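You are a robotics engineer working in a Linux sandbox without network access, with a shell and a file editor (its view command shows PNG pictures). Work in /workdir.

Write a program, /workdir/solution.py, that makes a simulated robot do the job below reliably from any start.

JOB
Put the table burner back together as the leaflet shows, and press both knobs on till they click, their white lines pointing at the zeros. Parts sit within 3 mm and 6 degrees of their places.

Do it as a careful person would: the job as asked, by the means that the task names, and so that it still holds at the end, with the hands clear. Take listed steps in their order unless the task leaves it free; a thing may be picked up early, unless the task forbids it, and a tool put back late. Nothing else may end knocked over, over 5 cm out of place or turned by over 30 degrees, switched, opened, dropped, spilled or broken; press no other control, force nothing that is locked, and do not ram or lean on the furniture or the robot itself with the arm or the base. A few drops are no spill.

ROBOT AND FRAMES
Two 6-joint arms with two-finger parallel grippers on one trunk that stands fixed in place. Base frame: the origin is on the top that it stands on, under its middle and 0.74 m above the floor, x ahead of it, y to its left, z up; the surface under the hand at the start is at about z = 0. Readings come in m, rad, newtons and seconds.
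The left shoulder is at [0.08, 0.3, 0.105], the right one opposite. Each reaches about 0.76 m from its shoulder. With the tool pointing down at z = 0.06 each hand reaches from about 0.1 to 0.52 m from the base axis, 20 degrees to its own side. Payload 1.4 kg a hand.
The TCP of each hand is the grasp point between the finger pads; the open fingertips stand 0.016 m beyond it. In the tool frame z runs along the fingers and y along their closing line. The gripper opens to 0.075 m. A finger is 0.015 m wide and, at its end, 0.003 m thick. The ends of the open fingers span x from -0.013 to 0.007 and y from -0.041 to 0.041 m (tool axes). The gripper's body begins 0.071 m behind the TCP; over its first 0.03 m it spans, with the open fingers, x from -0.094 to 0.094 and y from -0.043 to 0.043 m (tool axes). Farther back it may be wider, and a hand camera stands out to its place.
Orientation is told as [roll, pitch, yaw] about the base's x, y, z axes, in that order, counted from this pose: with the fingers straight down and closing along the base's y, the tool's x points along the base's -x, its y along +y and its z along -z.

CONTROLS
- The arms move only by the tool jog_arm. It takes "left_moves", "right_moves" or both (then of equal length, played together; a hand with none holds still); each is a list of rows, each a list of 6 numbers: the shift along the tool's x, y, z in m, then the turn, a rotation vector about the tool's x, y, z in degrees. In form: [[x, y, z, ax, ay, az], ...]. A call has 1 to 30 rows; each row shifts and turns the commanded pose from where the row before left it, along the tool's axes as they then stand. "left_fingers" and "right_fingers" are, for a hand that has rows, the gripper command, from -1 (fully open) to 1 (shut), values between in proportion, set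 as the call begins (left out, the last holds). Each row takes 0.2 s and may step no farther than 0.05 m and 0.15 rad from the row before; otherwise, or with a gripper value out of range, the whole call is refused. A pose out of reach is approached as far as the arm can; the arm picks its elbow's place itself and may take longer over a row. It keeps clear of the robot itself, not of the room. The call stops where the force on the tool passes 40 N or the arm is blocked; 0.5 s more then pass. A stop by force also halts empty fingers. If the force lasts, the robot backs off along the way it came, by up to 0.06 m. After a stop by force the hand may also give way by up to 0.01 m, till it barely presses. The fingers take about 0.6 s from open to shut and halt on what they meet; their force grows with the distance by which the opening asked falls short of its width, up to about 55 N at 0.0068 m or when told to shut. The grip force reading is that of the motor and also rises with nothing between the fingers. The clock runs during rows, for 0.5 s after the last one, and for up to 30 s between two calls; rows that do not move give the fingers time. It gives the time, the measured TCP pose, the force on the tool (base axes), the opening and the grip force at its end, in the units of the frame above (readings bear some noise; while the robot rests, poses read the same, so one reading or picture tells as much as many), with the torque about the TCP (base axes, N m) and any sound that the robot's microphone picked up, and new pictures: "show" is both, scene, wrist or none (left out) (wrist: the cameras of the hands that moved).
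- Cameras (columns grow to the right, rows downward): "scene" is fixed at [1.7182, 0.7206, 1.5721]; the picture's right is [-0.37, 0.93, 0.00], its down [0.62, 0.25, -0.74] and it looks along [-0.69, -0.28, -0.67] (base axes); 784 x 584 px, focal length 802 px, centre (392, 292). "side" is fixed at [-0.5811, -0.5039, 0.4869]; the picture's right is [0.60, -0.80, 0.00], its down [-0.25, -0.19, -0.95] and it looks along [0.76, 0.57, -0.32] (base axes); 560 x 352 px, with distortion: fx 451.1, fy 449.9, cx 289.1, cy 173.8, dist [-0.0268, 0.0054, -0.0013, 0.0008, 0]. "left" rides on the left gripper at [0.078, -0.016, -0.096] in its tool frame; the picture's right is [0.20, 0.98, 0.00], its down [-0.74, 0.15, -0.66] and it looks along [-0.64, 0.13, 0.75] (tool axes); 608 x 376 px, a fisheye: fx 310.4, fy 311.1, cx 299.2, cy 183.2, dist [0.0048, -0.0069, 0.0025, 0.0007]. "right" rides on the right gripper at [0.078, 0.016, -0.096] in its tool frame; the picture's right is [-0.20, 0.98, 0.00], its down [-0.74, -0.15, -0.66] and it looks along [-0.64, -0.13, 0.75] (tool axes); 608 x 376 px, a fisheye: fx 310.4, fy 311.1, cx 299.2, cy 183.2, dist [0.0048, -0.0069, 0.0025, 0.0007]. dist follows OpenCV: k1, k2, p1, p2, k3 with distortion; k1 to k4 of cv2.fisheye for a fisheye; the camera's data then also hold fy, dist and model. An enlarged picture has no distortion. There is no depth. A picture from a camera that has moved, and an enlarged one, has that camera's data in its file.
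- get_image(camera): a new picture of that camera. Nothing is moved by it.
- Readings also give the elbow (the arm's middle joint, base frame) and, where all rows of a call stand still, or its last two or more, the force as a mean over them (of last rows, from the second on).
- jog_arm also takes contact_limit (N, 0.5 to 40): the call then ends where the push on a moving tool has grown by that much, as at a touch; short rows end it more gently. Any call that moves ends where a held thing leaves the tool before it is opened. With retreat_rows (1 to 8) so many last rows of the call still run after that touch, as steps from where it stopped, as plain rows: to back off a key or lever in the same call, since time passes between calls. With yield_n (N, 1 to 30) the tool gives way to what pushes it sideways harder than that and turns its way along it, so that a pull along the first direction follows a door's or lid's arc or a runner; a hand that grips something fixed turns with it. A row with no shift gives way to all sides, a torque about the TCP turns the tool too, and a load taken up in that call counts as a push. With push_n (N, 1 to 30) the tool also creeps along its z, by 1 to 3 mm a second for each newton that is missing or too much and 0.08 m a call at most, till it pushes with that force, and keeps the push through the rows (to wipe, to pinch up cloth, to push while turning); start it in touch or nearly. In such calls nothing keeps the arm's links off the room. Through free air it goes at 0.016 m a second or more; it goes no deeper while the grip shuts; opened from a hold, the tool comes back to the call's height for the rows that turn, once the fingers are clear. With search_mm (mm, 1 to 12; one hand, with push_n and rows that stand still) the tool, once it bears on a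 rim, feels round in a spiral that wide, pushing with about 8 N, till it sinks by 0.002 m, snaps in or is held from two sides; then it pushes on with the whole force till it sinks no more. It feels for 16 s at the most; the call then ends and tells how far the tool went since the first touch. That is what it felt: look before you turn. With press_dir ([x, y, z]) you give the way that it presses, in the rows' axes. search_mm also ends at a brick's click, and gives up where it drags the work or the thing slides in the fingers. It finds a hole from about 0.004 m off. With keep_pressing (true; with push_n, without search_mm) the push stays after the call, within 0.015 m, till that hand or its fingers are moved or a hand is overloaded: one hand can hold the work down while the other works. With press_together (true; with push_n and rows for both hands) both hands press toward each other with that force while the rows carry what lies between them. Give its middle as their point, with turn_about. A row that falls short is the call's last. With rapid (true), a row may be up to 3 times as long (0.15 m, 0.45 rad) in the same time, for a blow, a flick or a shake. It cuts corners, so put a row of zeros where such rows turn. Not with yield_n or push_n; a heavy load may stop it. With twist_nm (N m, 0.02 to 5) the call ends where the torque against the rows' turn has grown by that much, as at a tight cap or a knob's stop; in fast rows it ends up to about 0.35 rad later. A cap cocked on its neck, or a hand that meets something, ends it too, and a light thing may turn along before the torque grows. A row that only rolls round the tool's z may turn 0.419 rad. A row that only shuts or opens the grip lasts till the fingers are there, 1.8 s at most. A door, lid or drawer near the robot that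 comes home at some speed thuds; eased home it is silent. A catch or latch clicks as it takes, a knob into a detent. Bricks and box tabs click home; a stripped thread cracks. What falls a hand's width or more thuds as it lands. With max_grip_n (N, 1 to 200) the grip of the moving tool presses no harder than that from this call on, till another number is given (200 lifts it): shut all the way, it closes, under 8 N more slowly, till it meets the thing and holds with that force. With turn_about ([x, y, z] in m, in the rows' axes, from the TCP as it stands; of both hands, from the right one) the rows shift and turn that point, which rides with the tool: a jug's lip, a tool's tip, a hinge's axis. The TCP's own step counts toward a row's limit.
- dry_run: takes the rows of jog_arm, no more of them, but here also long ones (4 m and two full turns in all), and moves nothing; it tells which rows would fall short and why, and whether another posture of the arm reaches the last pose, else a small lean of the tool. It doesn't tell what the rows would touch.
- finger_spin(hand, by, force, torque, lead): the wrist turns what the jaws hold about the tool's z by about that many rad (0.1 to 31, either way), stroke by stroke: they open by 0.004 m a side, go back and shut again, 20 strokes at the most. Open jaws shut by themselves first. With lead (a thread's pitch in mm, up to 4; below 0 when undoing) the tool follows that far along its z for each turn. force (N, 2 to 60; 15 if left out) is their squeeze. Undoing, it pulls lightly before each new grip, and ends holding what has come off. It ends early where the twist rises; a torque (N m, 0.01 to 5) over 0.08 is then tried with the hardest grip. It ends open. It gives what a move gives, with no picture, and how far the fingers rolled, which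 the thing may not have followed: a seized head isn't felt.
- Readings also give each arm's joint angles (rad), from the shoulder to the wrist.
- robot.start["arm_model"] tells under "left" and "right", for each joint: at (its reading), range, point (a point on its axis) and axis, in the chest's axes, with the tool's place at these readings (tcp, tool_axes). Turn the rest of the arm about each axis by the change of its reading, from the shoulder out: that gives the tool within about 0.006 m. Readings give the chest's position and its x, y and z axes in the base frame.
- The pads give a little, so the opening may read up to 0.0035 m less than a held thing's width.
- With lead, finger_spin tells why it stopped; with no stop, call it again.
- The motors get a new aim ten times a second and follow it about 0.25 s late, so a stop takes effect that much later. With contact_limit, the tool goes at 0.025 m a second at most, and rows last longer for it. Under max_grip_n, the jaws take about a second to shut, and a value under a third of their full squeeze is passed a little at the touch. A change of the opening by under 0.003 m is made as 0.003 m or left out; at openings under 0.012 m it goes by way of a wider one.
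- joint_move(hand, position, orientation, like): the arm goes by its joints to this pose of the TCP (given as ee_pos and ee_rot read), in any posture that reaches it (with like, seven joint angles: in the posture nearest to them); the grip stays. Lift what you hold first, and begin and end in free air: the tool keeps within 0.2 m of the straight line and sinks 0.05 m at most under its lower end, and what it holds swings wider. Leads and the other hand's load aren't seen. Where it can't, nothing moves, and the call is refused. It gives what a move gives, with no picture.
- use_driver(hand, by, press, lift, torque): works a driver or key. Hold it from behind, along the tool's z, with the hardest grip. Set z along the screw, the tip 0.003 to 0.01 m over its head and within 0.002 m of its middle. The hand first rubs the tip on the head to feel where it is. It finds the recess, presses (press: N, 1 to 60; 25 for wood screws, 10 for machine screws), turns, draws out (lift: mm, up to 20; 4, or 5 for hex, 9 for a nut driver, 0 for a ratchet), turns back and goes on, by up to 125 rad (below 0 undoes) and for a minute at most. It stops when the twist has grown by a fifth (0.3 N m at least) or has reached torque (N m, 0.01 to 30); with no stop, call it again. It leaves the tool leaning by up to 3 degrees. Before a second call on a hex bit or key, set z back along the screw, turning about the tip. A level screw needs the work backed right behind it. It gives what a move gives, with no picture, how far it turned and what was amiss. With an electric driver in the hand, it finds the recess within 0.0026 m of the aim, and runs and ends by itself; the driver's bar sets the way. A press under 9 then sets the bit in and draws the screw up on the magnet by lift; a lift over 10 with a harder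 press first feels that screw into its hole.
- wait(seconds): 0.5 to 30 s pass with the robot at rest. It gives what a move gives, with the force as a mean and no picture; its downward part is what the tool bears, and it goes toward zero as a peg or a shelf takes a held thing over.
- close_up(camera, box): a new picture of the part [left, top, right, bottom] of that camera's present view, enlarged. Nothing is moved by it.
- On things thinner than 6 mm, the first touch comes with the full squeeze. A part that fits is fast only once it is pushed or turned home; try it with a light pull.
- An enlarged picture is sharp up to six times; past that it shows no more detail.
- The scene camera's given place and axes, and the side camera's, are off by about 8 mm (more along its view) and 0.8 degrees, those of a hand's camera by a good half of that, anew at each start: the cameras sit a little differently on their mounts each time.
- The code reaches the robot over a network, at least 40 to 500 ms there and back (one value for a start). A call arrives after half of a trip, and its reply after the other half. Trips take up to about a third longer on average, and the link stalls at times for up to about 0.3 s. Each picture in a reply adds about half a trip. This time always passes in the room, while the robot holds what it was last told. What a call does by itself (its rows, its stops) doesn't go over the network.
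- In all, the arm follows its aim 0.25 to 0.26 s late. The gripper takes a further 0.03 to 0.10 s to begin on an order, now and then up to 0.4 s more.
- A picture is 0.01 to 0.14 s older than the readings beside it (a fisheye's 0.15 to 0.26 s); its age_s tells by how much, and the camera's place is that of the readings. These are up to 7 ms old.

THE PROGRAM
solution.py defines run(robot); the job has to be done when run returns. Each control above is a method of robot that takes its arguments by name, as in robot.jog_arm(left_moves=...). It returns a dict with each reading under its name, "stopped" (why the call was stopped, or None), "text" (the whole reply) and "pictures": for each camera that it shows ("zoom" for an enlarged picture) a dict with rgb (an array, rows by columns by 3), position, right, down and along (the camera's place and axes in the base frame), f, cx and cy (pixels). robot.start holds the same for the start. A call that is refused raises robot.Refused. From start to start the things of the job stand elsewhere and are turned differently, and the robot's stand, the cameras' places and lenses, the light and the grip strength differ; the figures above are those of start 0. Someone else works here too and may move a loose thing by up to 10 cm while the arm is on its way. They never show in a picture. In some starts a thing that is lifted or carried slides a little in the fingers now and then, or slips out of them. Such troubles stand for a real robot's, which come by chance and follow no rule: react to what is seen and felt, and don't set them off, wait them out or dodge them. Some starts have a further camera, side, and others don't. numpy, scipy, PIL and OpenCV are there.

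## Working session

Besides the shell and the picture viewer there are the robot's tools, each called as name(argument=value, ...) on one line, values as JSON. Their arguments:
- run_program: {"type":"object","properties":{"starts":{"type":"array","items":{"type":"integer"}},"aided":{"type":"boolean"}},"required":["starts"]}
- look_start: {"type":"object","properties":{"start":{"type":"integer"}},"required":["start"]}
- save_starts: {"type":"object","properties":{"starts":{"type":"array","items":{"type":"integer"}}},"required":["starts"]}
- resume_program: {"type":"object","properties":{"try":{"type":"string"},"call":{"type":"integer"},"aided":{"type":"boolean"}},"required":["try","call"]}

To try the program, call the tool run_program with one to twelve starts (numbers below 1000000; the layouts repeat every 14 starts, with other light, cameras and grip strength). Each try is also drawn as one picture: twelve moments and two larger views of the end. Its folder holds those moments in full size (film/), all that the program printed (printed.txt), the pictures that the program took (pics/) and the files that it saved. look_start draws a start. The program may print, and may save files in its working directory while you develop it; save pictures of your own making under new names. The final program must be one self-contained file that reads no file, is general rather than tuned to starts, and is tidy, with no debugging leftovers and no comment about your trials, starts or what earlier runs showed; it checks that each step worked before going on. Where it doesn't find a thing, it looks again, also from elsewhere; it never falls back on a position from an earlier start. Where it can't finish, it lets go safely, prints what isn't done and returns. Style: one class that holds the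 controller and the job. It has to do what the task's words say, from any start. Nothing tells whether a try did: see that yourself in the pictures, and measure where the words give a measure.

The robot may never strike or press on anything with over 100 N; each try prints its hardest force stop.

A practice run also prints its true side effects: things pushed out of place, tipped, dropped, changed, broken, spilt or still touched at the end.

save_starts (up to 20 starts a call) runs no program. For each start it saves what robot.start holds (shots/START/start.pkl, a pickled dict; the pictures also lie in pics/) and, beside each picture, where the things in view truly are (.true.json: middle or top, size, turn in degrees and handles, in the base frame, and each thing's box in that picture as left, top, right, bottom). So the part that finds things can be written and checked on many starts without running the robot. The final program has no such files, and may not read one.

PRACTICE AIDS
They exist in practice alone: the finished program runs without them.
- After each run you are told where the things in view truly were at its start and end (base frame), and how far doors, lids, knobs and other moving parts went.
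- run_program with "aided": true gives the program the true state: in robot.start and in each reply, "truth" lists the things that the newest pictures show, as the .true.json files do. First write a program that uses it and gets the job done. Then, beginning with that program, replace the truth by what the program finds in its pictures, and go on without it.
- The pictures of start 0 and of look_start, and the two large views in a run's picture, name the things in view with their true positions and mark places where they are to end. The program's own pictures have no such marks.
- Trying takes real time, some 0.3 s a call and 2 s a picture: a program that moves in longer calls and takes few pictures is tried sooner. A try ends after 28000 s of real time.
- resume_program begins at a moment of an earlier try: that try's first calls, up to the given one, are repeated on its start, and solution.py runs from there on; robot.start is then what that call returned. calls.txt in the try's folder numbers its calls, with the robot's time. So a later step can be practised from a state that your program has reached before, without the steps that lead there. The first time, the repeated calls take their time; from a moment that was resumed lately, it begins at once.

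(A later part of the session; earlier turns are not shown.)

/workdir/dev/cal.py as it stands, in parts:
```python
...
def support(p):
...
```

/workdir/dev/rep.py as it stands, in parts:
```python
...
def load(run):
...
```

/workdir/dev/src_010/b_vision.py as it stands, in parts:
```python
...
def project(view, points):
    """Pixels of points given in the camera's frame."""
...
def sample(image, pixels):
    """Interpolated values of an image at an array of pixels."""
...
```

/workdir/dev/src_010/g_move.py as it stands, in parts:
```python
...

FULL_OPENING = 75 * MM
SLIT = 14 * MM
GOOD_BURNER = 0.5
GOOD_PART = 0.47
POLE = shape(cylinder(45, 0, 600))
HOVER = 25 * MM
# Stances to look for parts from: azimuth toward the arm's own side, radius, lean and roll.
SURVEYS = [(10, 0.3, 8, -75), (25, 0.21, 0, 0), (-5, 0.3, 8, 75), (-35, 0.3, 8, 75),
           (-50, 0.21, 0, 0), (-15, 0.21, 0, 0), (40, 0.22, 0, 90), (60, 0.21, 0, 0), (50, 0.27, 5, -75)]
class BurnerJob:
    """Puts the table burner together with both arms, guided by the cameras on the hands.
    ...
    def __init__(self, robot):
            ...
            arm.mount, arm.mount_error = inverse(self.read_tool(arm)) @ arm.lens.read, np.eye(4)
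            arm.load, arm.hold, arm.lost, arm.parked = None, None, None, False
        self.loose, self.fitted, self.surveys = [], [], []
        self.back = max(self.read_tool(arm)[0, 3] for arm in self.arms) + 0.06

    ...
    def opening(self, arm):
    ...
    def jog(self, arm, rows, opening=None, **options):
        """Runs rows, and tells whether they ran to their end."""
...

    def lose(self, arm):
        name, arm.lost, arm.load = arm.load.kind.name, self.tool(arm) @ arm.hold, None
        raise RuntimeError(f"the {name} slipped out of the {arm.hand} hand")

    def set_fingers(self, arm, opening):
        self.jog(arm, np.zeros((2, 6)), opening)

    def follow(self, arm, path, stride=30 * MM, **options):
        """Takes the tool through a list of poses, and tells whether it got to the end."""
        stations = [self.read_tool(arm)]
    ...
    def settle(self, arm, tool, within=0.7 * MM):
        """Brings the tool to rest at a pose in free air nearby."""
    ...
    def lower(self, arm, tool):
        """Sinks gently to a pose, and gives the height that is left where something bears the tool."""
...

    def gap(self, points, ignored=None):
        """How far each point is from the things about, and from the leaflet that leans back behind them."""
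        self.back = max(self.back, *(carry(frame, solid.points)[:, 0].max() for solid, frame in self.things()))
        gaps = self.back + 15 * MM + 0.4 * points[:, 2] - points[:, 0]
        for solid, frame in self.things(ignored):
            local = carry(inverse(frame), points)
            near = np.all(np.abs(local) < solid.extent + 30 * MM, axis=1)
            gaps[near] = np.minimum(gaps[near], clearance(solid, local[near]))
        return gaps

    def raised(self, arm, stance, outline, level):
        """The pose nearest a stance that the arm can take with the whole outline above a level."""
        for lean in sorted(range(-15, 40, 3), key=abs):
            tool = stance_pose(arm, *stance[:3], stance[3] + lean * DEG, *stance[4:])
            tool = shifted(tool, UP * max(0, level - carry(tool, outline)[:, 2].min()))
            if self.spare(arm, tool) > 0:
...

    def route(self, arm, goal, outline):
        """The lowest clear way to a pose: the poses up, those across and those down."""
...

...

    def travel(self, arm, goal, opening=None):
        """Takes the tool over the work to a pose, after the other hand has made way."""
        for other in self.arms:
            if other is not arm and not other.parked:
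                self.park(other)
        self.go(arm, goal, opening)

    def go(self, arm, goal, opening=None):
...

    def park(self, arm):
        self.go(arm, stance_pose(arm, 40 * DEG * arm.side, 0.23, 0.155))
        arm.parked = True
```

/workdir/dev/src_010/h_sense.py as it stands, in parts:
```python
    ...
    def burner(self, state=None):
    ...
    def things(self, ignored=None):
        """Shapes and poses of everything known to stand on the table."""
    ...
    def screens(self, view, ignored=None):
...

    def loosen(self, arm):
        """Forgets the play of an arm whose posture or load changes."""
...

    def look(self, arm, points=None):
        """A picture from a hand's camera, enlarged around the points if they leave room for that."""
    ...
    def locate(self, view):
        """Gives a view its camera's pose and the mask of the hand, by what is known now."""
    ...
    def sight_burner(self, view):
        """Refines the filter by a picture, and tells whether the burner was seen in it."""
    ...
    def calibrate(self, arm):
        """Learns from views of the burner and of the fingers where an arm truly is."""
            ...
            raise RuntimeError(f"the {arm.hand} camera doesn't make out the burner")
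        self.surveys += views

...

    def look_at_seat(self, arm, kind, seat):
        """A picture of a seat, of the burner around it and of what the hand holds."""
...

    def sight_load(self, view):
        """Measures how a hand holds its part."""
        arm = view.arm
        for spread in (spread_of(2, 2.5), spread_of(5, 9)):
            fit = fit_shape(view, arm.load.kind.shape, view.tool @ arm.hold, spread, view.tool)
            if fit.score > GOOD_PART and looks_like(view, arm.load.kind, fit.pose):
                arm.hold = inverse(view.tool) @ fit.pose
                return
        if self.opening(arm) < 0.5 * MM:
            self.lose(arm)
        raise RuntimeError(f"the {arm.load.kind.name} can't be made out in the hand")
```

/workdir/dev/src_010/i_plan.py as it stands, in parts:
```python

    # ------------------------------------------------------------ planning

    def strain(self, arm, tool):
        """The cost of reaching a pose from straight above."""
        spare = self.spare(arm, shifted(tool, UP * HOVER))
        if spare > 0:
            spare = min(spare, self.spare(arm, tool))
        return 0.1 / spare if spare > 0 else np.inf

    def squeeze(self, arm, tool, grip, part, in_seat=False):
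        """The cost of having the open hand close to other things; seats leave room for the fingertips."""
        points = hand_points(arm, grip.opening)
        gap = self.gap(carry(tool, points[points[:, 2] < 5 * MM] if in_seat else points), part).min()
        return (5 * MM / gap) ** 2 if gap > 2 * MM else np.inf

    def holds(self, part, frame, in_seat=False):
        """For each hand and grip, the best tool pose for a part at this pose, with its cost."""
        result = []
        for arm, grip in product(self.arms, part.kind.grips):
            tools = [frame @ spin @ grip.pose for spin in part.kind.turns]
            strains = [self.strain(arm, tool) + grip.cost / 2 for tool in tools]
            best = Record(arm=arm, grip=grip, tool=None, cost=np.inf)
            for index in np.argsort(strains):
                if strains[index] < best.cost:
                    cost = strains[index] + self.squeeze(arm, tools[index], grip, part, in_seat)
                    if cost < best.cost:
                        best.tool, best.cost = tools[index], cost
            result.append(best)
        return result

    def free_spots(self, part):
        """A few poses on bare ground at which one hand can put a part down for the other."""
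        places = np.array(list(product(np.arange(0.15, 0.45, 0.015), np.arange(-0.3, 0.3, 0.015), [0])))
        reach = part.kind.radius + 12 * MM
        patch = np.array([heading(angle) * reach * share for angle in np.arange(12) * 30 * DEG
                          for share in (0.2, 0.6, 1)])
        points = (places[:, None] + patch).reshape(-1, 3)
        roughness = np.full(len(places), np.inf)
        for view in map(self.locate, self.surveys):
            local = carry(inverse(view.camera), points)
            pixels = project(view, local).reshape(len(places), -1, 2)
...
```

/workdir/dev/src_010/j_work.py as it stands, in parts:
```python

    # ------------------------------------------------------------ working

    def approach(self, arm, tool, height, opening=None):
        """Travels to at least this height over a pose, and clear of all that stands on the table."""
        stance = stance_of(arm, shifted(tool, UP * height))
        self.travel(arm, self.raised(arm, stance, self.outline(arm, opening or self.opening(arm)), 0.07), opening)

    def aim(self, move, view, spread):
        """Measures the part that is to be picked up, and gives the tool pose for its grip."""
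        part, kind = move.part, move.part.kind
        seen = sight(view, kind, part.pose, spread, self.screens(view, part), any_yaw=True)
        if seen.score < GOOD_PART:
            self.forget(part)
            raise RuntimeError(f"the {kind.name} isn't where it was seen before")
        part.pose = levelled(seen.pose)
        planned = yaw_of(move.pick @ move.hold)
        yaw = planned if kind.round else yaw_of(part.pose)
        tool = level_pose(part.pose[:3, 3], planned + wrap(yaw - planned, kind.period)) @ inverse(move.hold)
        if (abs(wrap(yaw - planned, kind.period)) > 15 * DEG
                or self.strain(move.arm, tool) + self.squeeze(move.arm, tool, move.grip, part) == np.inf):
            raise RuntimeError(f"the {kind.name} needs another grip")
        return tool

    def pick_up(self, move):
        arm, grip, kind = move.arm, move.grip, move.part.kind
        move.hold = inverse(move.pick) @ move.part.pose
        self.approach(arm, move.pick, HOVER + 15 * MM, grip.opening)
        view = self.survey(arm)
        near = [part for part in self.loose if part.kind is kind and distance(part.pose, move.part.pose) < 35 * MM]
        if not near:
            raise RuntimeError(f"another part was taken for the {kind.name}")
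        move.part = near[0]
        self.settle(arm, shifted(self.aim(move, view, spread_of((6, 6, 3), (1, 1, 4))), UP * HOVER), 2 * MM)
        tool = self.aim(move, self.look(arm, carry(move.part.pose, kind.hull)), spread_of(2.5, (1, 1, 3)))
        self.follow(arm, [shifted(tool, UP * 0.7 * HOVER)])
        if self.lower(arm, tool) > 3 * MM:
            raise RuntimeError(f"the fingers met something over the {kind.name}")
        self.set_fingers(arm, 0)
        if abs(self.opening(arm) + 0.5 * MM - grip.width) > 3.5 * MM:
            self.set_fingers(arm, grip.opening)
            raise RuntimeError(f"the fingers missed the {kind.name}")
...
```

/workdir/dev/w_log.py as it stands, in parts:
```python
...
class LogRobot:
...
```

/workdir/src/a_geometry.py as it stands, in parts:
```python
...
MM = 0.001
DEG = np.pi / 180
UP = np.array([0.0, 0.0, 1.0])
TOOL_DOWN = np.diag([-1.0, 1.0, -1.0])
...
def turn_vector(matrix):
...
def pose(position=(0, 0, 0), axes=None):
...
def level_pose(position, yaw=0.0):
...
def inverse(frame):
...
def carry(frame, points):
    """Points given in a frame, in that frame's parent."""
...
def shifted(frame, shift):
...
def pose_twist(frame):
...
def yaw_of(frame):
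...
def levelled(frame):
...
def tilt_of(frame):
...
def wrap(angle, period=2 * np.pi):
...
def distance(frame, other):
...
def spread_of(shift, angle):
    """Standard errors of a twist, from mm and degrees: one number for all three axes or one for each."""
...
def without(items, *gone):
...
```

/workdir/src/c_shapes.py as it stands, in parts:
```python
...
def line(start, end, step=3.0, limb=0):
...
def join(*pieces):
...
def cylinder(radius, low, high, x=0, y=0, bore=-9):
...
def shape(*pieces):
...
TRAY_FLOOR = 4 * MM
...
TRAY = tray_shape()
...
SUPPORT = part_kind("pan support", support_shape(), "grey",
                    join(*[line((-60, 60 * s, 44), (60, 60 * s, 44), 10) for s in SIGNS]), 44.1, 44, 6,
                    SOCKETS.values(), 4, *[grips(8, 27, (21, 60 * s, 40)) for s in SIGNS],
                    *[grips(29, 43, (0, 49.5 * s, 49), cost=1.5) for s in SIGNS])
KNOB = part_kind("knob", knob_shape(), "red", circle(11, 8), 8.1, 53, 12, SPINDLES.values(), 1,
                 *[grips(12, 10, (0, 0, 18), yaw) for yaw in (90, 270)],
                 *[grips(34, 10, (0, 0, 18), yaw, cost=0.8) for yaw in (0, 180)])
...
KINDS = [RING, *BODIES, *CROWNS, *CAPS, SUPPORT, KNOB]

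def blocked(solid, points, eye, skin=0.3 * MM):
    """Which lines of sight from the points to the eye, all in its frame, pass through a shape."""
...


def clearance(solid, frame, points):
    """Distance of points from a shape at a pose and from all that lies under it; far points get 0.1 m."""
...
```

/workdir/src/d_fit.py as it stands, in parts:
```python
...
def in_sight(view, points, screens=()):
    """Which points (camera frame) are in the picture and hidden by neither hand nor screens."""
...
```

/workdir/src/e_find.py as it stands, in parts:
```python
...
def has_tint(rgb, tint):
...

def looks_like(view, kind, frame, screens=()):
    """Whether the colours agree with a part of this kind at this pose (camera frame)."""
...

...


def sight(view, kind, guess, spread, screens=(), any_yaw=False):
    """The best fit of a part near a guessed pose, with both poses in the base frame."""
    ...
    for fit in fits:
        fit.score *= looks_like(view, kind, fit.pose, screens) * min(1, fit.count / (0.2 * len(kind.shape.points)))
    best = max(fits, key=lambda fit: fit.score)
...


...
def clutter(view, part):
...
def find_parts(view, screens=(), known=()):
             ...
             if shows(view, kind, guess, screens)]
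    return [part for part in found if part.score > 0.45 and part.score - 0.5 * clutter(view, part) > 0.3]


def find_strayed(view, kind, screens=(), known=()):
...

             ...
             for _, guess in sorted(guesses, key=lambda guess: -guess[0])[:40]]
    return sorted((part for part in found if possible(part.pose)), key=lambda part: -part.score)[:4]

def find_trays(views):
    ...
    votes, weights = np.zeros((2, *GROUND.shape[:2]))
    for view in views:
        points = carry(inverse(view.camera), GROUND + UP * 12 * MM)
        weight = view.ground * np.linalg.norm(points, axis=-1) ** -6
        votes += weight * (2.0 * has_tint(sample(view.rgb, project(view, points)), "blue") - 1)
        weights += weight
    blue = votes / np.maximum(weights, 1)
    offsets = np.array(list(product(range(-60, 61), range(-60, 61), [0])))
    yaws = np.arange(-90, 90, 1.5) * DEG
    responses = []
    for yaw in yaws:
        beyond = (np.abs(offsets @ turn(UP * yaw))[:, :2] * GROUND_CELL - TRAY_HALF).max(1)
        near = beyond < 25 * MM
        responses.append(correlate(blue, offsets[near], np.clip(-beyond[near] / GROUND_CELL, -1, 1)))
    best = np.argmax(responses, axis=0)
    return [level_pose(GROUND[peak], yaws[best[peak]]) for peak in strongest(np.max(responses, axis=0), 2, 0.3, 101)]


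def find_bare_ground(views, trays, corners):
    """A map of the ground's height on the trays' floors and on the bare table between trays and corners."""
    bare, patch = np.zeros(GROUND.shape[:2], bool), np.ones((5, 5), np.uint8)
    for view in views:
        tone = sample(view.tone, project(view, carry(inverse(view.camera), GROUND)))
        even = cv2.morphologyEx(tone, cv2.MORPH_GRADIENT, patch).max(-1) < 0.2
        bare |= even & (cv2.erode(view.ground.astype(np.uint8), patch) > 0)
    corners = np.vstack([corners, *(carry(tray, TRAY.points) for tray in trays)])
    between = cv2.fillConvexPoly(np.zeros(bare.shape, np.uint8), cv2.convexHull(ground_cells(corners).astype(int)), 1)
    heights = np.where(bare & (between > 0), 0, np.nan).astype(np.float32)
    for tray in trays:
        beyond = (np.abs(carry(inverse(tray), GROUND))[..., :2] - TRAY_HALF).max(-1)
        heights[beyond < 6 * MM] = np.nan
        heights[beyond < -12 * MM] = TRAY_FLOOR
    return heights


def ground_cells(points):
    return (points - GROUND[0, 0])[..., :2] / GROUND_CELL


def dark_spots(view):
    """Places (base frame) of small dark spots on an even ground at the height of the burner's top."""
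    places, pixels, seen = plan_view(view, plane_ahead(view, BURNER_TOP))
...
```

```bash
cd /workdir; cat > dev/ed.py <<'EOF'
def sub(path, old, new):
    path='/workdir/src/'+path;s=open(path).read(); assert s.count(old)==1,(path,old,s.count(old)); open(path,'w').write(s.replace(old,new))
def between(path, start, end, new):
    path='/workdir/src/'+path;s=open(path).read(); a=s.index(start); b=s.index(end,a) if end else len(s); open(path,'w').write(s[:a]+new+s[b:])
EOF
cd dev; python - <<'EOF'
from ed import *
p='e_find.py'
between(p,'def looks_like','def sight(','''def colours_at(view, points, screens=()):
    return sample(view.rgb, project(view, points[in_sight(view, points, screens)]))


def has_its_colour(view, part, screens=()):
    face = colours_at(view, carry(inverse(view.camera) @ part.pose, part.kind.face), screens)
    return len(face) > 3 and has_tint(face, part.kind.tint).mean() > 0.5


def right_way_round(view, kind, frame):
    """Whether a knob at this pose (camera frame) has its white line at the right end; other parts always pass."""
    if kind is not KNOB:
        return True
    stripe = shape(line((0, 6, 24.6), (0, 15, 24.6), 1)).points
    white, plain = (colours_at(view, carry(frame, stripe * [1, end, 1])) for end in (1, -1))
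    return min(len(white), len(plain)) < 3 or white[:, 1].mean() > plain[:, 1].mean() + 12


''')
sub(p,'looks_like(view, kind, fit.pose, screens) *','right_way_round(view, kind, fit.pose) *')
sub(p,'''    return [part for part in found if part.score > 0.45 and part.score - 0.5 * clutter(view, part) > 0.3]''',
'''    return [part for part in found if part.score > 0.45 and has_its_colour(view, part, screens)
            and part.score - 0.5 * clutter(view, part) > 0.3]''')
sub(p,'''    return sorted((part for part in found if possible(part.pose)), key=lambda part: -part.score)[:4]''',
'''    found = [part for part in found if possible(part.pose) and has_its_colour(view, part, screens)]
    return sorted(found, key=lambda part: -part.merit)[:4]''')

p='g_move.py'
between(p,'FULL_OPENING = 75','# Stances','''FULL_OPENING = 75 * MM
SLIT = 14 * MM
GOOD_BURNER = 0.5
GOOD_PART = 0.47
POLE = shape(cylinder(45, 0, 600))
PATIENCE = 16
''')
between(p,'            arm.load, arm.hold, arm.lost','        self.back = max(self.read_tool','''            arm.load, arm.grip, arm.hold = None, None, None
            arm.calibrated, arm.parked = False, False
        self.loose, self.fitted, self.unchecked, self.missing = [], [], [], []
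        self.surveys, self.trays, self.mishaps = [], [], []
''')
between(p,'    def lose(','    def set_fingers','''    def lose(self, arm):
        """Notes where a part fell, and that it may have knocked what is fitted."""
        part, arm.load = arm.load, None
        part.pose = self.tool(arm) @ arm.hold
        self.missing.append(part)
        self.unchecked = [other for other in self.uppermost() if distance(other.pose, part.pose) < 0.2]
        raise RuntimeError(f"the {part.kind.name} slipped out of the {arm.hand} hand")

''')
between(p,'    def gap(','    def route(','''    def gap(self, points, ignored=None):
        """How far each point is from the things about, and from the leaflet that leans back behind them."""
        leaflet = self.back + 15 * MM + 0.4 * points[:, 2] - points[:, 0]
        return np.min([leaflet] + [clearance(solid, frame, points) for solid, frame in self.things(ignored)], axis=0)

    def raised(self, arm, stance, outline, level):
        """The pose nearest a stance that the arm can take with the whole outline above a level, or None."""
        for lean in sorted(range(-15, 40, 3), key=abs):
            tool = stance_pose(arm, *stance[:3], stance[3] + lean * DEG, *stance[4:])
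            tool = shifted(tool, UP * max(0, level - carry(tool, outline)[:, 2].min()))
            if self.spare(arm, tool) > 0:
                return tool
        return None

''')
sub(p,'''        for other in self.arms:
            if other is not arm and not other.parked:
                self.park(other)
''','''        if goal is None:
            raise RuntimeError(f"the {arm.hand} hand doesn't reach")
        for other in without(self.arms, arm):
            self.park(other)
''')
between(p,'    def park(',None,'''    def park(self, arm):
        if not arm.parked:
            self.go(arm, stance_pose(arm, 40 * DEG * arm.side, 0.23, 0.155))
            arm.parked = True
''')

p='h_sense.py'
sub(p,'''    def loosen(self''','''    def uppermost(self):
        """The part fitted last on each socket."""
        return list({tuple(part.seat[:2, 3]): part for part in self.fitted if part.kind is not KNOB}.values())

    def loosen(self''')
between(p,'        self.surveys += views','    def look_at_seat','''        for view in views:
            self.keep(view)
        for stance in SURVEYS[:3]:
            self.survey(self.take_stance(arm, *stance))
        self.trays, arm.calibrated = find_trays(self.surveys), True

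    def keep(self, view):
        """Keeps a view for mapping the ground, with the cells of the ground that it shows."""
        points = carry(inverse(view.camera), GROUND)
        view.ground = np.linalg.norm(points, axis=-1) < 0.5
        view.ground[view.ground] = in_sight(view, points[view.ground], self.screens(view)[:2])
        self.surveys.append(view)

    def survey(self, arm):
        """Updates the loose parts by a picture from where a hand is."""
        view = self.look(arm)
        self.keep(view)
        standing = [part for part in self.loose if tilt_of(part.pose) == 0]
        for found in sorted(find_parts(view, self.screens(view)[:2], standing), key=lambda part: part.merit):
            found.pose = levelled(found.pose)
            rivals = self.rivals(found)
            if not without(rivals, *standing) and all(part.kind is found.kind or part.merit < found.merit
                                                      for part in rivals):
                self.note(found)
        return view

    def rivals(self, part):
        """The loose parts that can't be there if this one is; there is room under a pan support."""
        return [other for other in self.loose if distance(other.pose, part.pose) < 35 * MM
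                and (other.kind is SUPPORT) == (part.kind is SUPPORT)]

    def note(self, part):
        self.loose = without(self.loose, *self.rivals(part)) + [part]
        self.back = max(self.back, *(carry(frame, solid.points)[:, 0].max() for solid, frame in self.things()))

    def take_stance(self, arm, azimuth, radius, lean, roll):
        self.travel(arm, stance_pose(arm, azimuth * DEG * arm.side, radius, 0.16 + lean * MM, lean * DEG,
                                     roll=roll * DEG * arm.side), SLIT)
        return arm

    def overlooks(self, frame):
        """Takes the nearer hand to one view of a place after the other."""
        arm = min(self.arms, key=lambda arm: distance(frame, pose(arm.foot)))
        azimuth, radius = stance_of(arm, pose(frame[:3, 3], TOOL_DOWN))[:2]
        for roll in (0, 70, -70):
            stance = (azimuth, np.interp(radius, (0.23, 0.36, 0.6), (0.21, 0.34, 0.45)), 0.15, 0, 0, roll * DEG)
            self.travel(arm, self.raised(arm, stance, self.outline(arm, FULL_OPENING), 0.135), FULL_OPENING)
            yield arm

    def outlooks(self, kind):
        """Takes the hands to one view after the other, first of where a part of this kind went missing."""
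        for part in [part for part in self.missing if part.kind is kind][-1:]:
            yield from self.overlooks(part.pose)
        for stances, arm in product((SURVEYS[3:6], SURVEYS[6:] + SURVEYS[:3]), self.arms):
            for stance in stances:
                yield self.take_stance(arm, *stance)

    def stock(self, kind, count):
        """That many loose parts of a kind, searched for if they aren't known."""
        def known():
            return sorted((part for part in self.loose if part.kind is kind), key=lambda part: -part.merit)

        outlooks, views = self.outlooks(kind), []
        while len(known()) < count:
            arm = next(outlooks, None)
            if arm is None:
                raise RuntimeError(f"a {kind.name} wasn't found")
            views.append(self.survey(arm))
            if len(known()) < count:
                self.seek_strayed(kind, views[-3:])
        return known()[:count]

    def seek_strayed(self, kind, views):
        """Notes a part that lies askew or among other things, if the last view and another agree on it."""
        known = [part.pose for part in self.loose + self.fitted if part.kind is kind]
        views[-1].strayed = find_strayed(views[-1], kind, self.screens(views[-1]), known)
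        agreed = []
        for view, other in permutations(views, 2):
            for part in view.strayed:
                again = sight(other, kind, part.pose, spread_of(3, 3), self.screens(other))
                if min(part.score, again.score) > GOOD_PART and distance(part.pose, again.pose) < 10 * MM:
                    agreed.append(Record(kind=kind, pose=part.pose, merit=part.merit + again.merit))
        if agreed:
            self.note(max(agreed, key=lambda part: part.merit))

''')
sub(p,'looks_like(','right_way_round(')

open('/workdir/src/i_plan.py','w').write('''
    # ------------------------------------------------------------ planning

    @staticmethod
    def hover(kind, grip):
        """How far over its grip a hand is clear of the part."""
        return kind.height - grip.tip + 12 * MM

    def strain(self, arm, tool, hover):
        """The cost of reaching a pose from above; it is higher near poses at which something went wrong."""
        spare = self.spare(arm, drawn_back(tool, hover))
        if spare > 0:
            spare = min(spare, self.spare(arm, tool))
        if spare <= 0:
            return np.inf
        likeness = sum(np.exp(-(((tool - other) / [0.7, 0.7, 0.7, 25 * MM]) ** 2).sum()) for other in self.mishaps)
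        return 0.1 / spare + 2 * likeness

    def squeeze(self, arm, tool, grip, part, in_seat=False):
        """The cost of having the open hand close to other things; seats leave room for the fingertips."""
        points = hand_points(arm, grip.opening)
        allowance, points = 10 * MM * (points[:, 2] > 5 * MM), carry(tool, points)
        gap = min((self.gap(points, part) + in_seat * allowance).min(), (points[:, 2] - TRAY_FLOOR + allowance).min())
        if gap < 2 * MM:
            return np.inf
        rims = [max(2 * MM, clearance(TRAY, tray, points).min()) for tray in self.trays]
        return sum((5 * MM / each) ** 2 for each in [gap] + rims)

    def holds(self, part, frame, in_seat=False):
        """For each hand and grip, the best tool pose for a part at this pose, with its cost."""
        result = []
        for arm, grip in product(self.arms, part.kind.grips):
            tools = [frame @ spin @ grip.pose for spin in part.kind.turns]
            strains = [self.strain(arm, tool, self.hover(part.kind, grip)) + grip.cost / 2 for tool in tools]
            best = Record(arm=arm, grip=grip, tool=None, cost=np.inf)
            for index in np.argsort(strains):
                if strains[index] < best.cost:
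                    cost = strains[index] + self.squeeze(arm, tools[index], grip, part, in_seat)
                    if cost < best.cost:
                        best.tool, best.cost = tools[index], cost
            result.append(best)
        return result

    @staticmethod
    def cheapest(part, picks, places, seat=None):
        """The move by the hand and grip that do best at both ends."""
        pick, place = min(zip(picks, places), key=lambda pair: pair[0].cost + pair[1].cost)
        return Record(part=part, seat=seat, arm=pick.arm, grip=pick.grip, pick=pick.tool, place=place.tool,
                      cost=pick.cost + place.cost)

    def free_spots(self, part, near, shunned=None):
        """Some poses, as near a point as may be, at which a part stands on bare ground and clear of all else."""
        heights = find_bare_ground(self.surveys, self.trays, [arm.foot for arm in self.arms])
        kind, places = part.kind, GROUND[::3, ::3].reshape(-1, 3)
        yaws = [0] if kind.round else yaw_of(part.pose) + np.arange(0, kind.period - DEG, 30 * DEG)
        taken, spots = [], []
        for place in places[np.argsort(np.linalg.norm(places - near, axis=1))[:3000]]:
            if len(taken) == 7 or any(np.linalg.norm(place - other) < 40 * MM for other in taken):
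                continue
            found = []
            for yaw in yaws:
                hull = carry(level_pose(place, yaw), kind.hull)
                height = sample(heights, ground_cells(hull[hull[:, 2] < 15 * MM])).max()
                if (np.isfinite(height) and self.gap(hull + UP * height, part).min() > 12 * MM
                        and min(np.linalg.norm(hull - arm.foot, axis=1).min() for arm in self.arms) > 0.11
                        and not (shunned and self.crowding(shunned, kind, level_pose(place, yaw)) < 25 * MM)):
                    found.append(level_pose(place + UP * height, yaw))
            taken, spots = taken + [place] * bool(found), spots + found
        return spots

    @staticmethod
    def crowding(part, kind, frame):
        """How near a part, once it is lifted a little, comes to one of a kind at a pose."""
        top = part.kind.hull * [1, 1, 0] + UP * (part.kind.height + 3 * MM)
        return clearance(kind.shape, frame, carry(part.pose, top)).min()

    def free_seats(self, kind):
        return without(kind.seats, *(part.seat for part in self.fitted))

    def plan(self, kind):
        """The next move for a kind of part: to a free seat, part of the way there, or of what stands in the way."""
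        seats = self.free_seats(kind)
        parts = self.stock(kind, len(seats))
        picks = [self.holds(part, part.pose) for part in parts]
        places = [self.holds(parts[0], self.burner() @ seat, in_seat=True) for seat in seats]
        costs = np.array([[min(self.cheapest(None, pick, place).cost, 15) for place in places] for pick in picks])
        order = min(permutations(range(len(seats))), key=lambda order: costs[range(len(seats)), order].sum())
        index = np.argmin(costs[range(len(seats)), order] - [200 * part.pose[2, 3].round(2) for part in parts])
        part, pick, place = parts[index], picks[index], places[order[index]]
        moves = [self.cheapest(part, pick, place, seats[order[index]])]
        if moves[0].cost > 6:
            moves += self.relays(part, pick, place)
        for other in without(self.loose, part):
            room = self.crowding(part, other.kind, other.pose)
            if room < 1 * MM:
                moves = self.clearings(other, part) or moves
                break
            if room < 40 * MM and min(move.cost for move in moves) > 12:
                moves += self.clearings(other, part)
        move = min(moves, key=lambda move: move.cost)
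        if move.cost == np.inf:
            raise RuntimeError(f"no hand can take a {kind.name} to its place")
        return move

    def relays(self, part, picks, places):
        """Moves that put a part down again, to be taken on by the other hand or in another grip."""
        between = (self.arms[0].foot + self.arms[1].foot) / 2 + (0.08, 0, 0)
        moves = []
        for spot in self.free_spots(part, between) + self.free_spots(part, part.pose[:3, 3])[:12]:
            holds = self.holds(part, spot)
            moves.append(self.cheapest(part, picks, holds))
            moves[-1].cost += self.cheapest(part, holds, places).cost + 1
        return moves

    def clearings(self, part, wanted):
        """Moves that take a part out of the way of the wanted one."""
        picks = self.holds(part, part.pose)
        moves = [self.cheapest(part, picks, self.holds(part, spot))
                 for spot in self.free_spots(part, part.pose[:3, 3], wanted)]
        moves = [move for move in moves if move.cost < np.inf]
        for move in moves:
            spot = move.place @ move.grip.hold
            move.cost += 10 + 5 * distance(spot, part.pose) + sum(
                self.crowding(other, part.kind, spot) < 15 * MM for other in without(self.loose, part))
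        return moves
''')

open('/workdir/src/j_work.py','w').write('''
    # ------------------------------------------------------------ working

    def approach(self, arm, tool, opening=None):
        """Travels to a pose, or as far over it as is clear of all that stands on the table."""
        outline = self.outline(arm, opening or self.opening(arm))
        self.travel(arm, self.raised(arm, stance_of(arm, tool), outline, 0.07), opening)

    def aim(self, move, view, spread):
        """Measures the part that is to be picked up, and corrects the move's grip by it."""
        part, kind, planned = move.part, move.part.kind, move.pick @ move.grip.hold
        seen = sight(view, kind, part.pose, spread, self.screens(view, part), any_yaw=True)
        if seen.score < GOOD_PART:
            self.loose = without(self.loose, part)
            self.missing.append(part)
            raise RuntimeError(f"the {kind.name} isn't where it was seen before")
        part.pose = levelled(seen.pose) if tilt_of(seen.pose) < 3.5 * DEG else seen.pose
        tool = turned_like(kind, part.pose, planned) @ move.grip.pose
        cost = self.strain(move.arm, tool, self.hover(kind, move.grip)) + self.squeeze(move.arm, tool, move.grip, part)
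        if cost == np.inf or np.linalg.norm(turn_vector(inverse(move.pick) @ tool)) > 15 * DEG:
            raise RuntimeError(f"the {kind.name} needs another grip")
        move.pick = tool

    def pick_up(self, move):
        arm, grip, kind = move.arm, move.grip, move.part.kind
        hover = self.hover(kind, grip)
        self.approach(arm, drawn_back(move.pick, hover + 15 * MM), grip.opening)
        view = self.survey(arm)
        move.part = next((part for part in self.rivals(move.part) if part.kind is kind), None)
        if move.part is None:
            raise RuntimeError(f"another part was taken for the {kind.name}")
        self.aim(move, view, spread_of((6, 6, 3), (2, 2, 4)))
        self.settle(arm, drawn_back(move.pick, hover), 2 * MM)
        self.aim(move, self.look(arm, carry(move.part.pose, kind.hull)), spread_of(2.5, (2, 2, 3)))
        self.follow(arm, [drawn_back(move.pick, hover - 7 * MM)])
        if self.lower(arm, move.pick) > 3.5 * MM:
            self.follow(arm, [drawn_back(move.pick, hover)], 10 * MM)
            raise RuntimeError(f"the fingers met something over the {kind.name}")
        self.set_fingers(arm, 0)
        if abs(self.opening(arm) + 0.8 * MM - grip.width) > 3.5 * MM:
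            self.set_fingers(arm, grip.opening)
            self.follow(arm, [drawn_back(move.pick, hover)], 10 * MM)
            raise RuntimeError(f"the fingers missed the {kind.name}")
        arm.load, arm.grip, arm.hold = move.part, grip, grip.hold
        self.loose = without(self.loose, move.part)

    def let_go(self, arm):
        """Opens the fingers a little and lifts them off the part, which then counts as loose."""
        part, tool = arm.load, self.tool(arm)
        part.pose, arm.load = levelled(tool @ arm.hold), None
        self.loose.append(part)
        self.set_fingers(arm, self.opening(arm) + 10 * MM)
        self.follow(arm, [drawn_back(tool, self.hover(part.kind, arm.grip))] * 2, 10 * MM)
        self.loosen(arm)
        return part

    def put_down(self, arm, tool):
        """Sets the held part on the ground where the planned grip would have it at this tool pose."""
        spot = tool @ arm.grip.hold
        self.approach(arm, shifted(tool, UP * 25 * MM))
        self.sight_load(self.look(arm, carry(self.tool(arm) @ arm.hold, arm.load.kind.hull)))
        tool = spot @ inverse(arm.hold)
        self.settle(arm, shifted(tool, UP * 18 * MM), 2 * MM)
        self.lower(arm, shifted(tool, -UP * 5 * MM))
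        self.let_go(arm)

    def put_aside(self, arm):
        """Sets the held part down near where it came from."""
        part = arm.load
        holds = [hold for spot in self.free_spots(part, part.pose[:3, 3]) for hold in self.holds(part, spot)
                 if hold.arm is arm and hold.grip is arm.grip and hold.cost < np.inf]
        if not holds:
            raise RuntimeError(f"there is no room to put the {part.kind.name} down")
        self.put_down(arm, min(holds, key=lambda hold: hold.cost + 10 * distance(hold.tool, part.pose)).tool)

    def seating_tool(self, arm, seat, height):
        """The tool pose that has the held part this high over its seat."""
        seated = turned_like(arm.load.kind, self.burner() @ seat, self.tool(arm) @ arm.hold)
        return shifted(seated, UP * height) @ inverse(arm.hold)

    def misfit(self, kind, seat, frame):
        """The twist from a seat to a part at this pose."""
        return pose_twist(inverse(turned_like(kind, self.burner() @ seat, frame)) @ frame)

    def measure(self, arm, seat):
        """Looks at the held part and the burner, and gives the twist from the seat to the part."""
        kind = arm.load.kind
        view = self.look_at_seat(arm, kind, seat)
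        if not self.sight_load(view):
            raise RuntimeError(f"the {kind.name} can't be made out in the hand")
        if not (self.sight_burner(view) or self.sight_burner(self.look(arm))):
            raise RuntimeError("the burner can't be made out")
        return self.misfit(kind, seat, self.tool(arm) @ arm.hold)

    def press(self, arm, force, **options):
        """Presses straight down and eases off again, and tells whether something clicked."""
        down = (-self.tool(arm)[2, :3]).tolist()
        self.jog(arm, np.zeros((10, 6)), push_n=force, press_dir=down, **options)
        heard = str(self.reading.get("heard"))
        self.jog(arm, np.zeros((8, 6)), push_n=2, press_dir=down)
        self.loosen(arm)
        return "snap" in heard or "click" in heard

    def insert(self, arm, seat):
        """Lines the held part up and sinks it into its seat, and tells whether it went in."""
        kind = arm.load.kind
        for _ in range(3):
            self.settle(arm, self.seating_tool(arm, seat, kind.depth + 5 * MM))
            if np.all(np.abs(self.measure(arm, seat)) < spread_of((1.2, 1.2, 99), 2)):
                break
        self.follow(arm, [self.seating_tool(arm, seat, kind.depth + 1.5 * MM)])
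        self.lower(arm, self.seating_tool(arm, seat, kind.depth - 2.5 * MM))
        if kind is KNOB:
            return self.press(arm, 30) or self.press(arm, 30, search_mm=5) or self.measure(arm, seat)[2] < 1.5 * MM
        self.lower(arm, self.seating_tool(arm, seat, -2 * MM))
        entered = min(kind.depth - 2 * MM, 5 * MM)
        if self.measure(arm, seat)[2] < entered:
            return True
        self.press(arm, 8, search_mm=4)
        return self.measure(arm, seat)[2] < entered

    def put_in(self, move):
        arm, seat, kind = move.arm, move.seat, move.part.kind
        self.approach(arm, shifted(move.place, UP * (kind.depth + 20 * MM)))
        self.measure(arm, seat)
        if not any(self.insert(arm, seat) for _ in range(2)):
            raise RuntimeError(f"the {kind.name} didn't go home")
        part = self.let_go(arm)
        part.seat, self.loose = seat, without(self.loose, part)
        self.fitted.append(part)
        if not self.sits_right(arm, part):
            self.unchecked.append(part)
        if not self.due():
            self.unchecked += self.uppermost()

    def sits_right(self, arm, part):
        """Whether a hand's camera shows a fitted part in its seat."""
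        view = self.look_at_seat(arm, part.kind, part.seat)
        if not (self.sight_burner(view) or self.sight_burner(self.look(arm))):
            return False
        seated = turned_like(part.kind, self.burner() @ part.seat, part.pose)
        seen = sight(self.locate(view), part.kind, seated, spread_of(2, 3), self.screens(view, part))
        misfit = self.misfit(part.kind, part.seat, seen.pose)
        return seen.score > GOOD_PART and np.all(np.abs(misfit) < spread_of(2.8, (2.5, 2.5, 5)))

    def review(self, part):
        """Looks at a fitted part from several sides; if it isn't in its seat, it has to be fitted again."""
        right = any(self.sits_right(arm, part) for arm in self.overlooks(part.pose))
        self.unchecked = without(self.unchecked, part)
        if not right:
            self.fitted = without(self.fitted, part)
            self.missing.append(part)
            raise RuntimeError(f"the {part.kind.name} doesn't sit right")

    def carry_out(self, move):
        """Makes a move, and remembers the pose at which it goes wrong, if it does."""
        attempted = move.pick
        try:
            self.pick_up(move)
            attempted = move.place
            if move.seat is None:
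                self.put_down(move.arm, move.place)
            else:
                self.put_in(move)
        except RuntimeError:
            self.mishaps.append(attempted)
            raise

    def due(self):
        """The kinds of the parts still to be fitted, in their order."""
        return [kind for kind in KINDS for _ in self.free_seats(kind)]

    def step(self):
        """Does the one thing that is needed next."""
        for arm in self.arms:
            if not arm.calibrated:
                return self.calibrate(arm)
            if arm.load:
                return self.put_aside(arm)
        if self.unchecked:
            return self.review(self.unchecked[0])
        return self.carry_out(self.plan(self.due()[0]))

    def attempt(self, action, *arguments):
        try:
            action(*arguments)
        except (RuntimeError, self.robot.Refused) as setback:
            print(f"Setback: {setback}.")

    def withdraw(self, arm):
        """Lets a part that is still held down onto what is under it, and takes the hand clear of the work."""
        if arm.load:
            self.lower(arm, shifted(self.tool(arm), -UP * (self.tool(arm) @ arm.hold)[2, 3]))
            self.let_go(arm)
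        self.park(arm)

    def work(self):
        most, stalled = 0, 0
        try:
            while (self.due() or self.unchecked) and stalled < PATIENCE:
                self.attempt(self.step)
                most, stalled = (len(self.fitted), 0) if len(self.fitted) > most else (most, stalled + 1)
        finally:
            for arm in self.arms:
                if arm.load:
                    self.attempt(self.put_aside, arm)
                self.attempt(self.withdraw, arm)
            undone = [f"{kind.name} not fitted" for kind in self.due()]
            undone += [f"{part.kind.name} not checked" for part in self.unchecked]
            print("Not done: " + ", ".join(undone) + "." if undone else "The burner is put together.")


def run(robot):
    BurnerJob(robot).work()
''')
between('h_sense.py','    def sight_load(',None,'''    def sight_load(self, view):
        """Measures how a hand holds its part, and tells whether the part was seen."""
        arm, kind = view.arm, view.arm.load.kind
        fits = [fit_shape(view, kind.shape, view.tool @ arm.hold, spread, view.tool, draws=draws)
                for spread, draws in ((spread_of(2, 2.5), 600), (spread_of(5, 9), 3000))]
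        fit = fits[int(fits[1].score > fits[0].score + 0.05)]
        if fit.score > GOOD_PART and right_way_round(view, kind, fit.pose):
            arm.hold = inverse(view.tool) @ fit.pose
            return True
        if self.opening(arm) < 0.2 * MM:
            self.lose(arm)
        return False
''')
sub('c_shapes.py','def blocked(','''def turned_like(kind, frame, other):
    """Of the poses that a part's symmetry makes the same as this one, the one turned most like the other."""
    yaw = yaw_of(inverse(frame) @ other)
    return frame @ level_pose((0, 0, 0), yaw if kind.round else yaw - wrap(yaw, kind.period))


def blocked(''')
EOF
cd ..; ./build.sh; cat dev/t6.py; cat > dev/w_run.py <<'EOF'

def run(robot):
    global print
    r=LogRobot(robot);p=print
    print=lambda *a:p(r.n,*a)
    try: BurnerJob(r).work()
    except Exception: print(_tb.format_exc()[-900:])
EOF
```

```text
from fake import *
from t4 import NAMES,short
import time,sys
S=np.array([DEG,MM,MM,DEG,DEG,DEG])
def spots(job,part):
    places = np.array(list(product(np.arange(0.15, 0.45, 0.015), np.arange(-0.3, 0.3, 0.015), [0])))
    reach = part.kind.radius + 12 * MM
    patch = np.array([heading(angle) * reach * share for angle in np.arange(12) * 30 * DEG for share in (0.2, 0.6, 1)])
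    points = (places[:, None] + patch).reshape(-1, 3)
    ok = job.gap(points + UP * 10 * MM, part).reshape(len(places), -1).min(1) > 12 * MM
    for t in job.trays:
        l=carry(inverse(level_pose(t['centre'],t['yaw']*DEG)),points)
        ok&=~np.all(np.abs(l[:,:2])<np.array(t['size'][:2])/2,axis=1).reshape(len(places),-1).any(1)
    places=np.vstack([places[ok],carry(job.burner(),[(0,-.072,.05)])]);sp=[]
    for place in sorted(places, key=lambda place: max(np.linalg.norm(place - arm.foot) for arm in job.arms)):
        if all(np.linalg.norm(place - other) > 45 * MM for other in sp): sp.append(place)
    yaws = [0] if part.kind.round else np.arange(0, part.kind.period, 30 * DEG)
    return [level_pose(place, yaw) for place in sp[:7] + [part.pose[:3, 3]] for yaw in yaws]
for n in map(int,sys.argv[1:]):
    r=Fake(n);job=BurnerJob(r);t0=time.time();T=lay.layout(n)
    b=[t for t in T if t['name']=='table burner'][0];job.state[:3]=*b['centre'][:2],b['yaw']*DEG
    job.trays=[t for t in T if 'tray' in t['name']];job.free_spots=lambda p:spots(job,p)
    job.loose=[Record(kind=NAMES[t['name']],pose=level_pose((*t['centre'][:2],t['foot_top_z'][0]),t['yaw']*DEG),merit=1) for t in T if t['name'] in NAMES]
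    out=[]
    try:
      for kind in KINDS:
        while job.free_seats(kind):
            m=job.plan(kind);a=m.arm
            out.append(f"{short(kind)}{a.hand[0].upper()}{round(tilt_of(m.pick@pose(axes=TOOL_DOWN))/DEG)}:{m.cost:.1f}"+('w' if kind is KNOB and m.grip.width>.02 else ''))
            job.approach(a,m.pick,.04,m.grip.opening);job.follow(a,[m.pick]);a.load,a.hold=m.part,inverse(m.pick)@m.part.pose;job.forget(m.part);job.set_fingers(a,m.grip.width)
            job.approach(a,m.place,kind.depth+.02);job.follow(a,[m.place]);p=job.let_go(a)
            if m.seat is None: job.loose.append(p);out[-1]+='>(%d,%d,%d)'%tuple(p.pose[:3,3]/MM)
            else: p.seat=m.seat;job.fitted.append(p)
    except Exception as e:
        import traceback;out.append('FAIL '+repr(e)+traceback.format_exc().split('\n')[-4][:150])
    print(n,' '.join(out),f'rows {r.rows} {time.time()-t0:.0f}s',flush=True)
```

```bash
cd /workdir; ls; ls dev src; wc -l src/*.py; cat build.sh
```

```text
build.sh
dev
pics
runs
shots
solution.py
src
start0
dev:
a1.py
a2.py
a3.py
a4.py
a5.py
a6.py
a7.py
all.pkl
base.py
burner_fits.pkl
c1.txt
c2.txt
cache
cal.py
db.py
ed.py
fake.py
fits6.pkl
job_008_start1.pkl
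job_008_start4.pkl
job_008_start9.pkl
kin.py
lay.py
m1.py
m2.py
m3.py
m4.py
m5.py
m6.py
m7.py
m8.py
meas.py
mkcache.py
mont.py
o.png
o1.txt
o2.txt
o7.png
pics.py
rep.py
sol.py
src_010
t1.py
t13.txt
t2.py
t3.py
t4.py
t5.py
t6.py
t9.txt
tr.py
tru.py
w_log.py
w_run.py
w_survey.py
z1.py
z2.py

src:
a_geometry.py
b_vision.py
c_shapes.py
d_fit.py
e_find.py
f_arm.py
g_move.py
h_sense.py
i_plan.py
j_work.py
   90 src/a_geometry.py
   73 src/b_vision.py
  236 src/c_shapes.py
   84 src/d_fit.py
  250 src/e_find.py
  113 src/f_arm.py
  163 src/g_move.py
  234 src/h_sense.py
  125 src/i_plan.py
  214 src/j_work.py
 1582 total
#!/bin/bash
cd /workdir && cat src/[a-y]*.py > dev/sol.py && cp dev/sol.py solution.py
for f in "$@"; do cat "$f" >> solution.py; done
```

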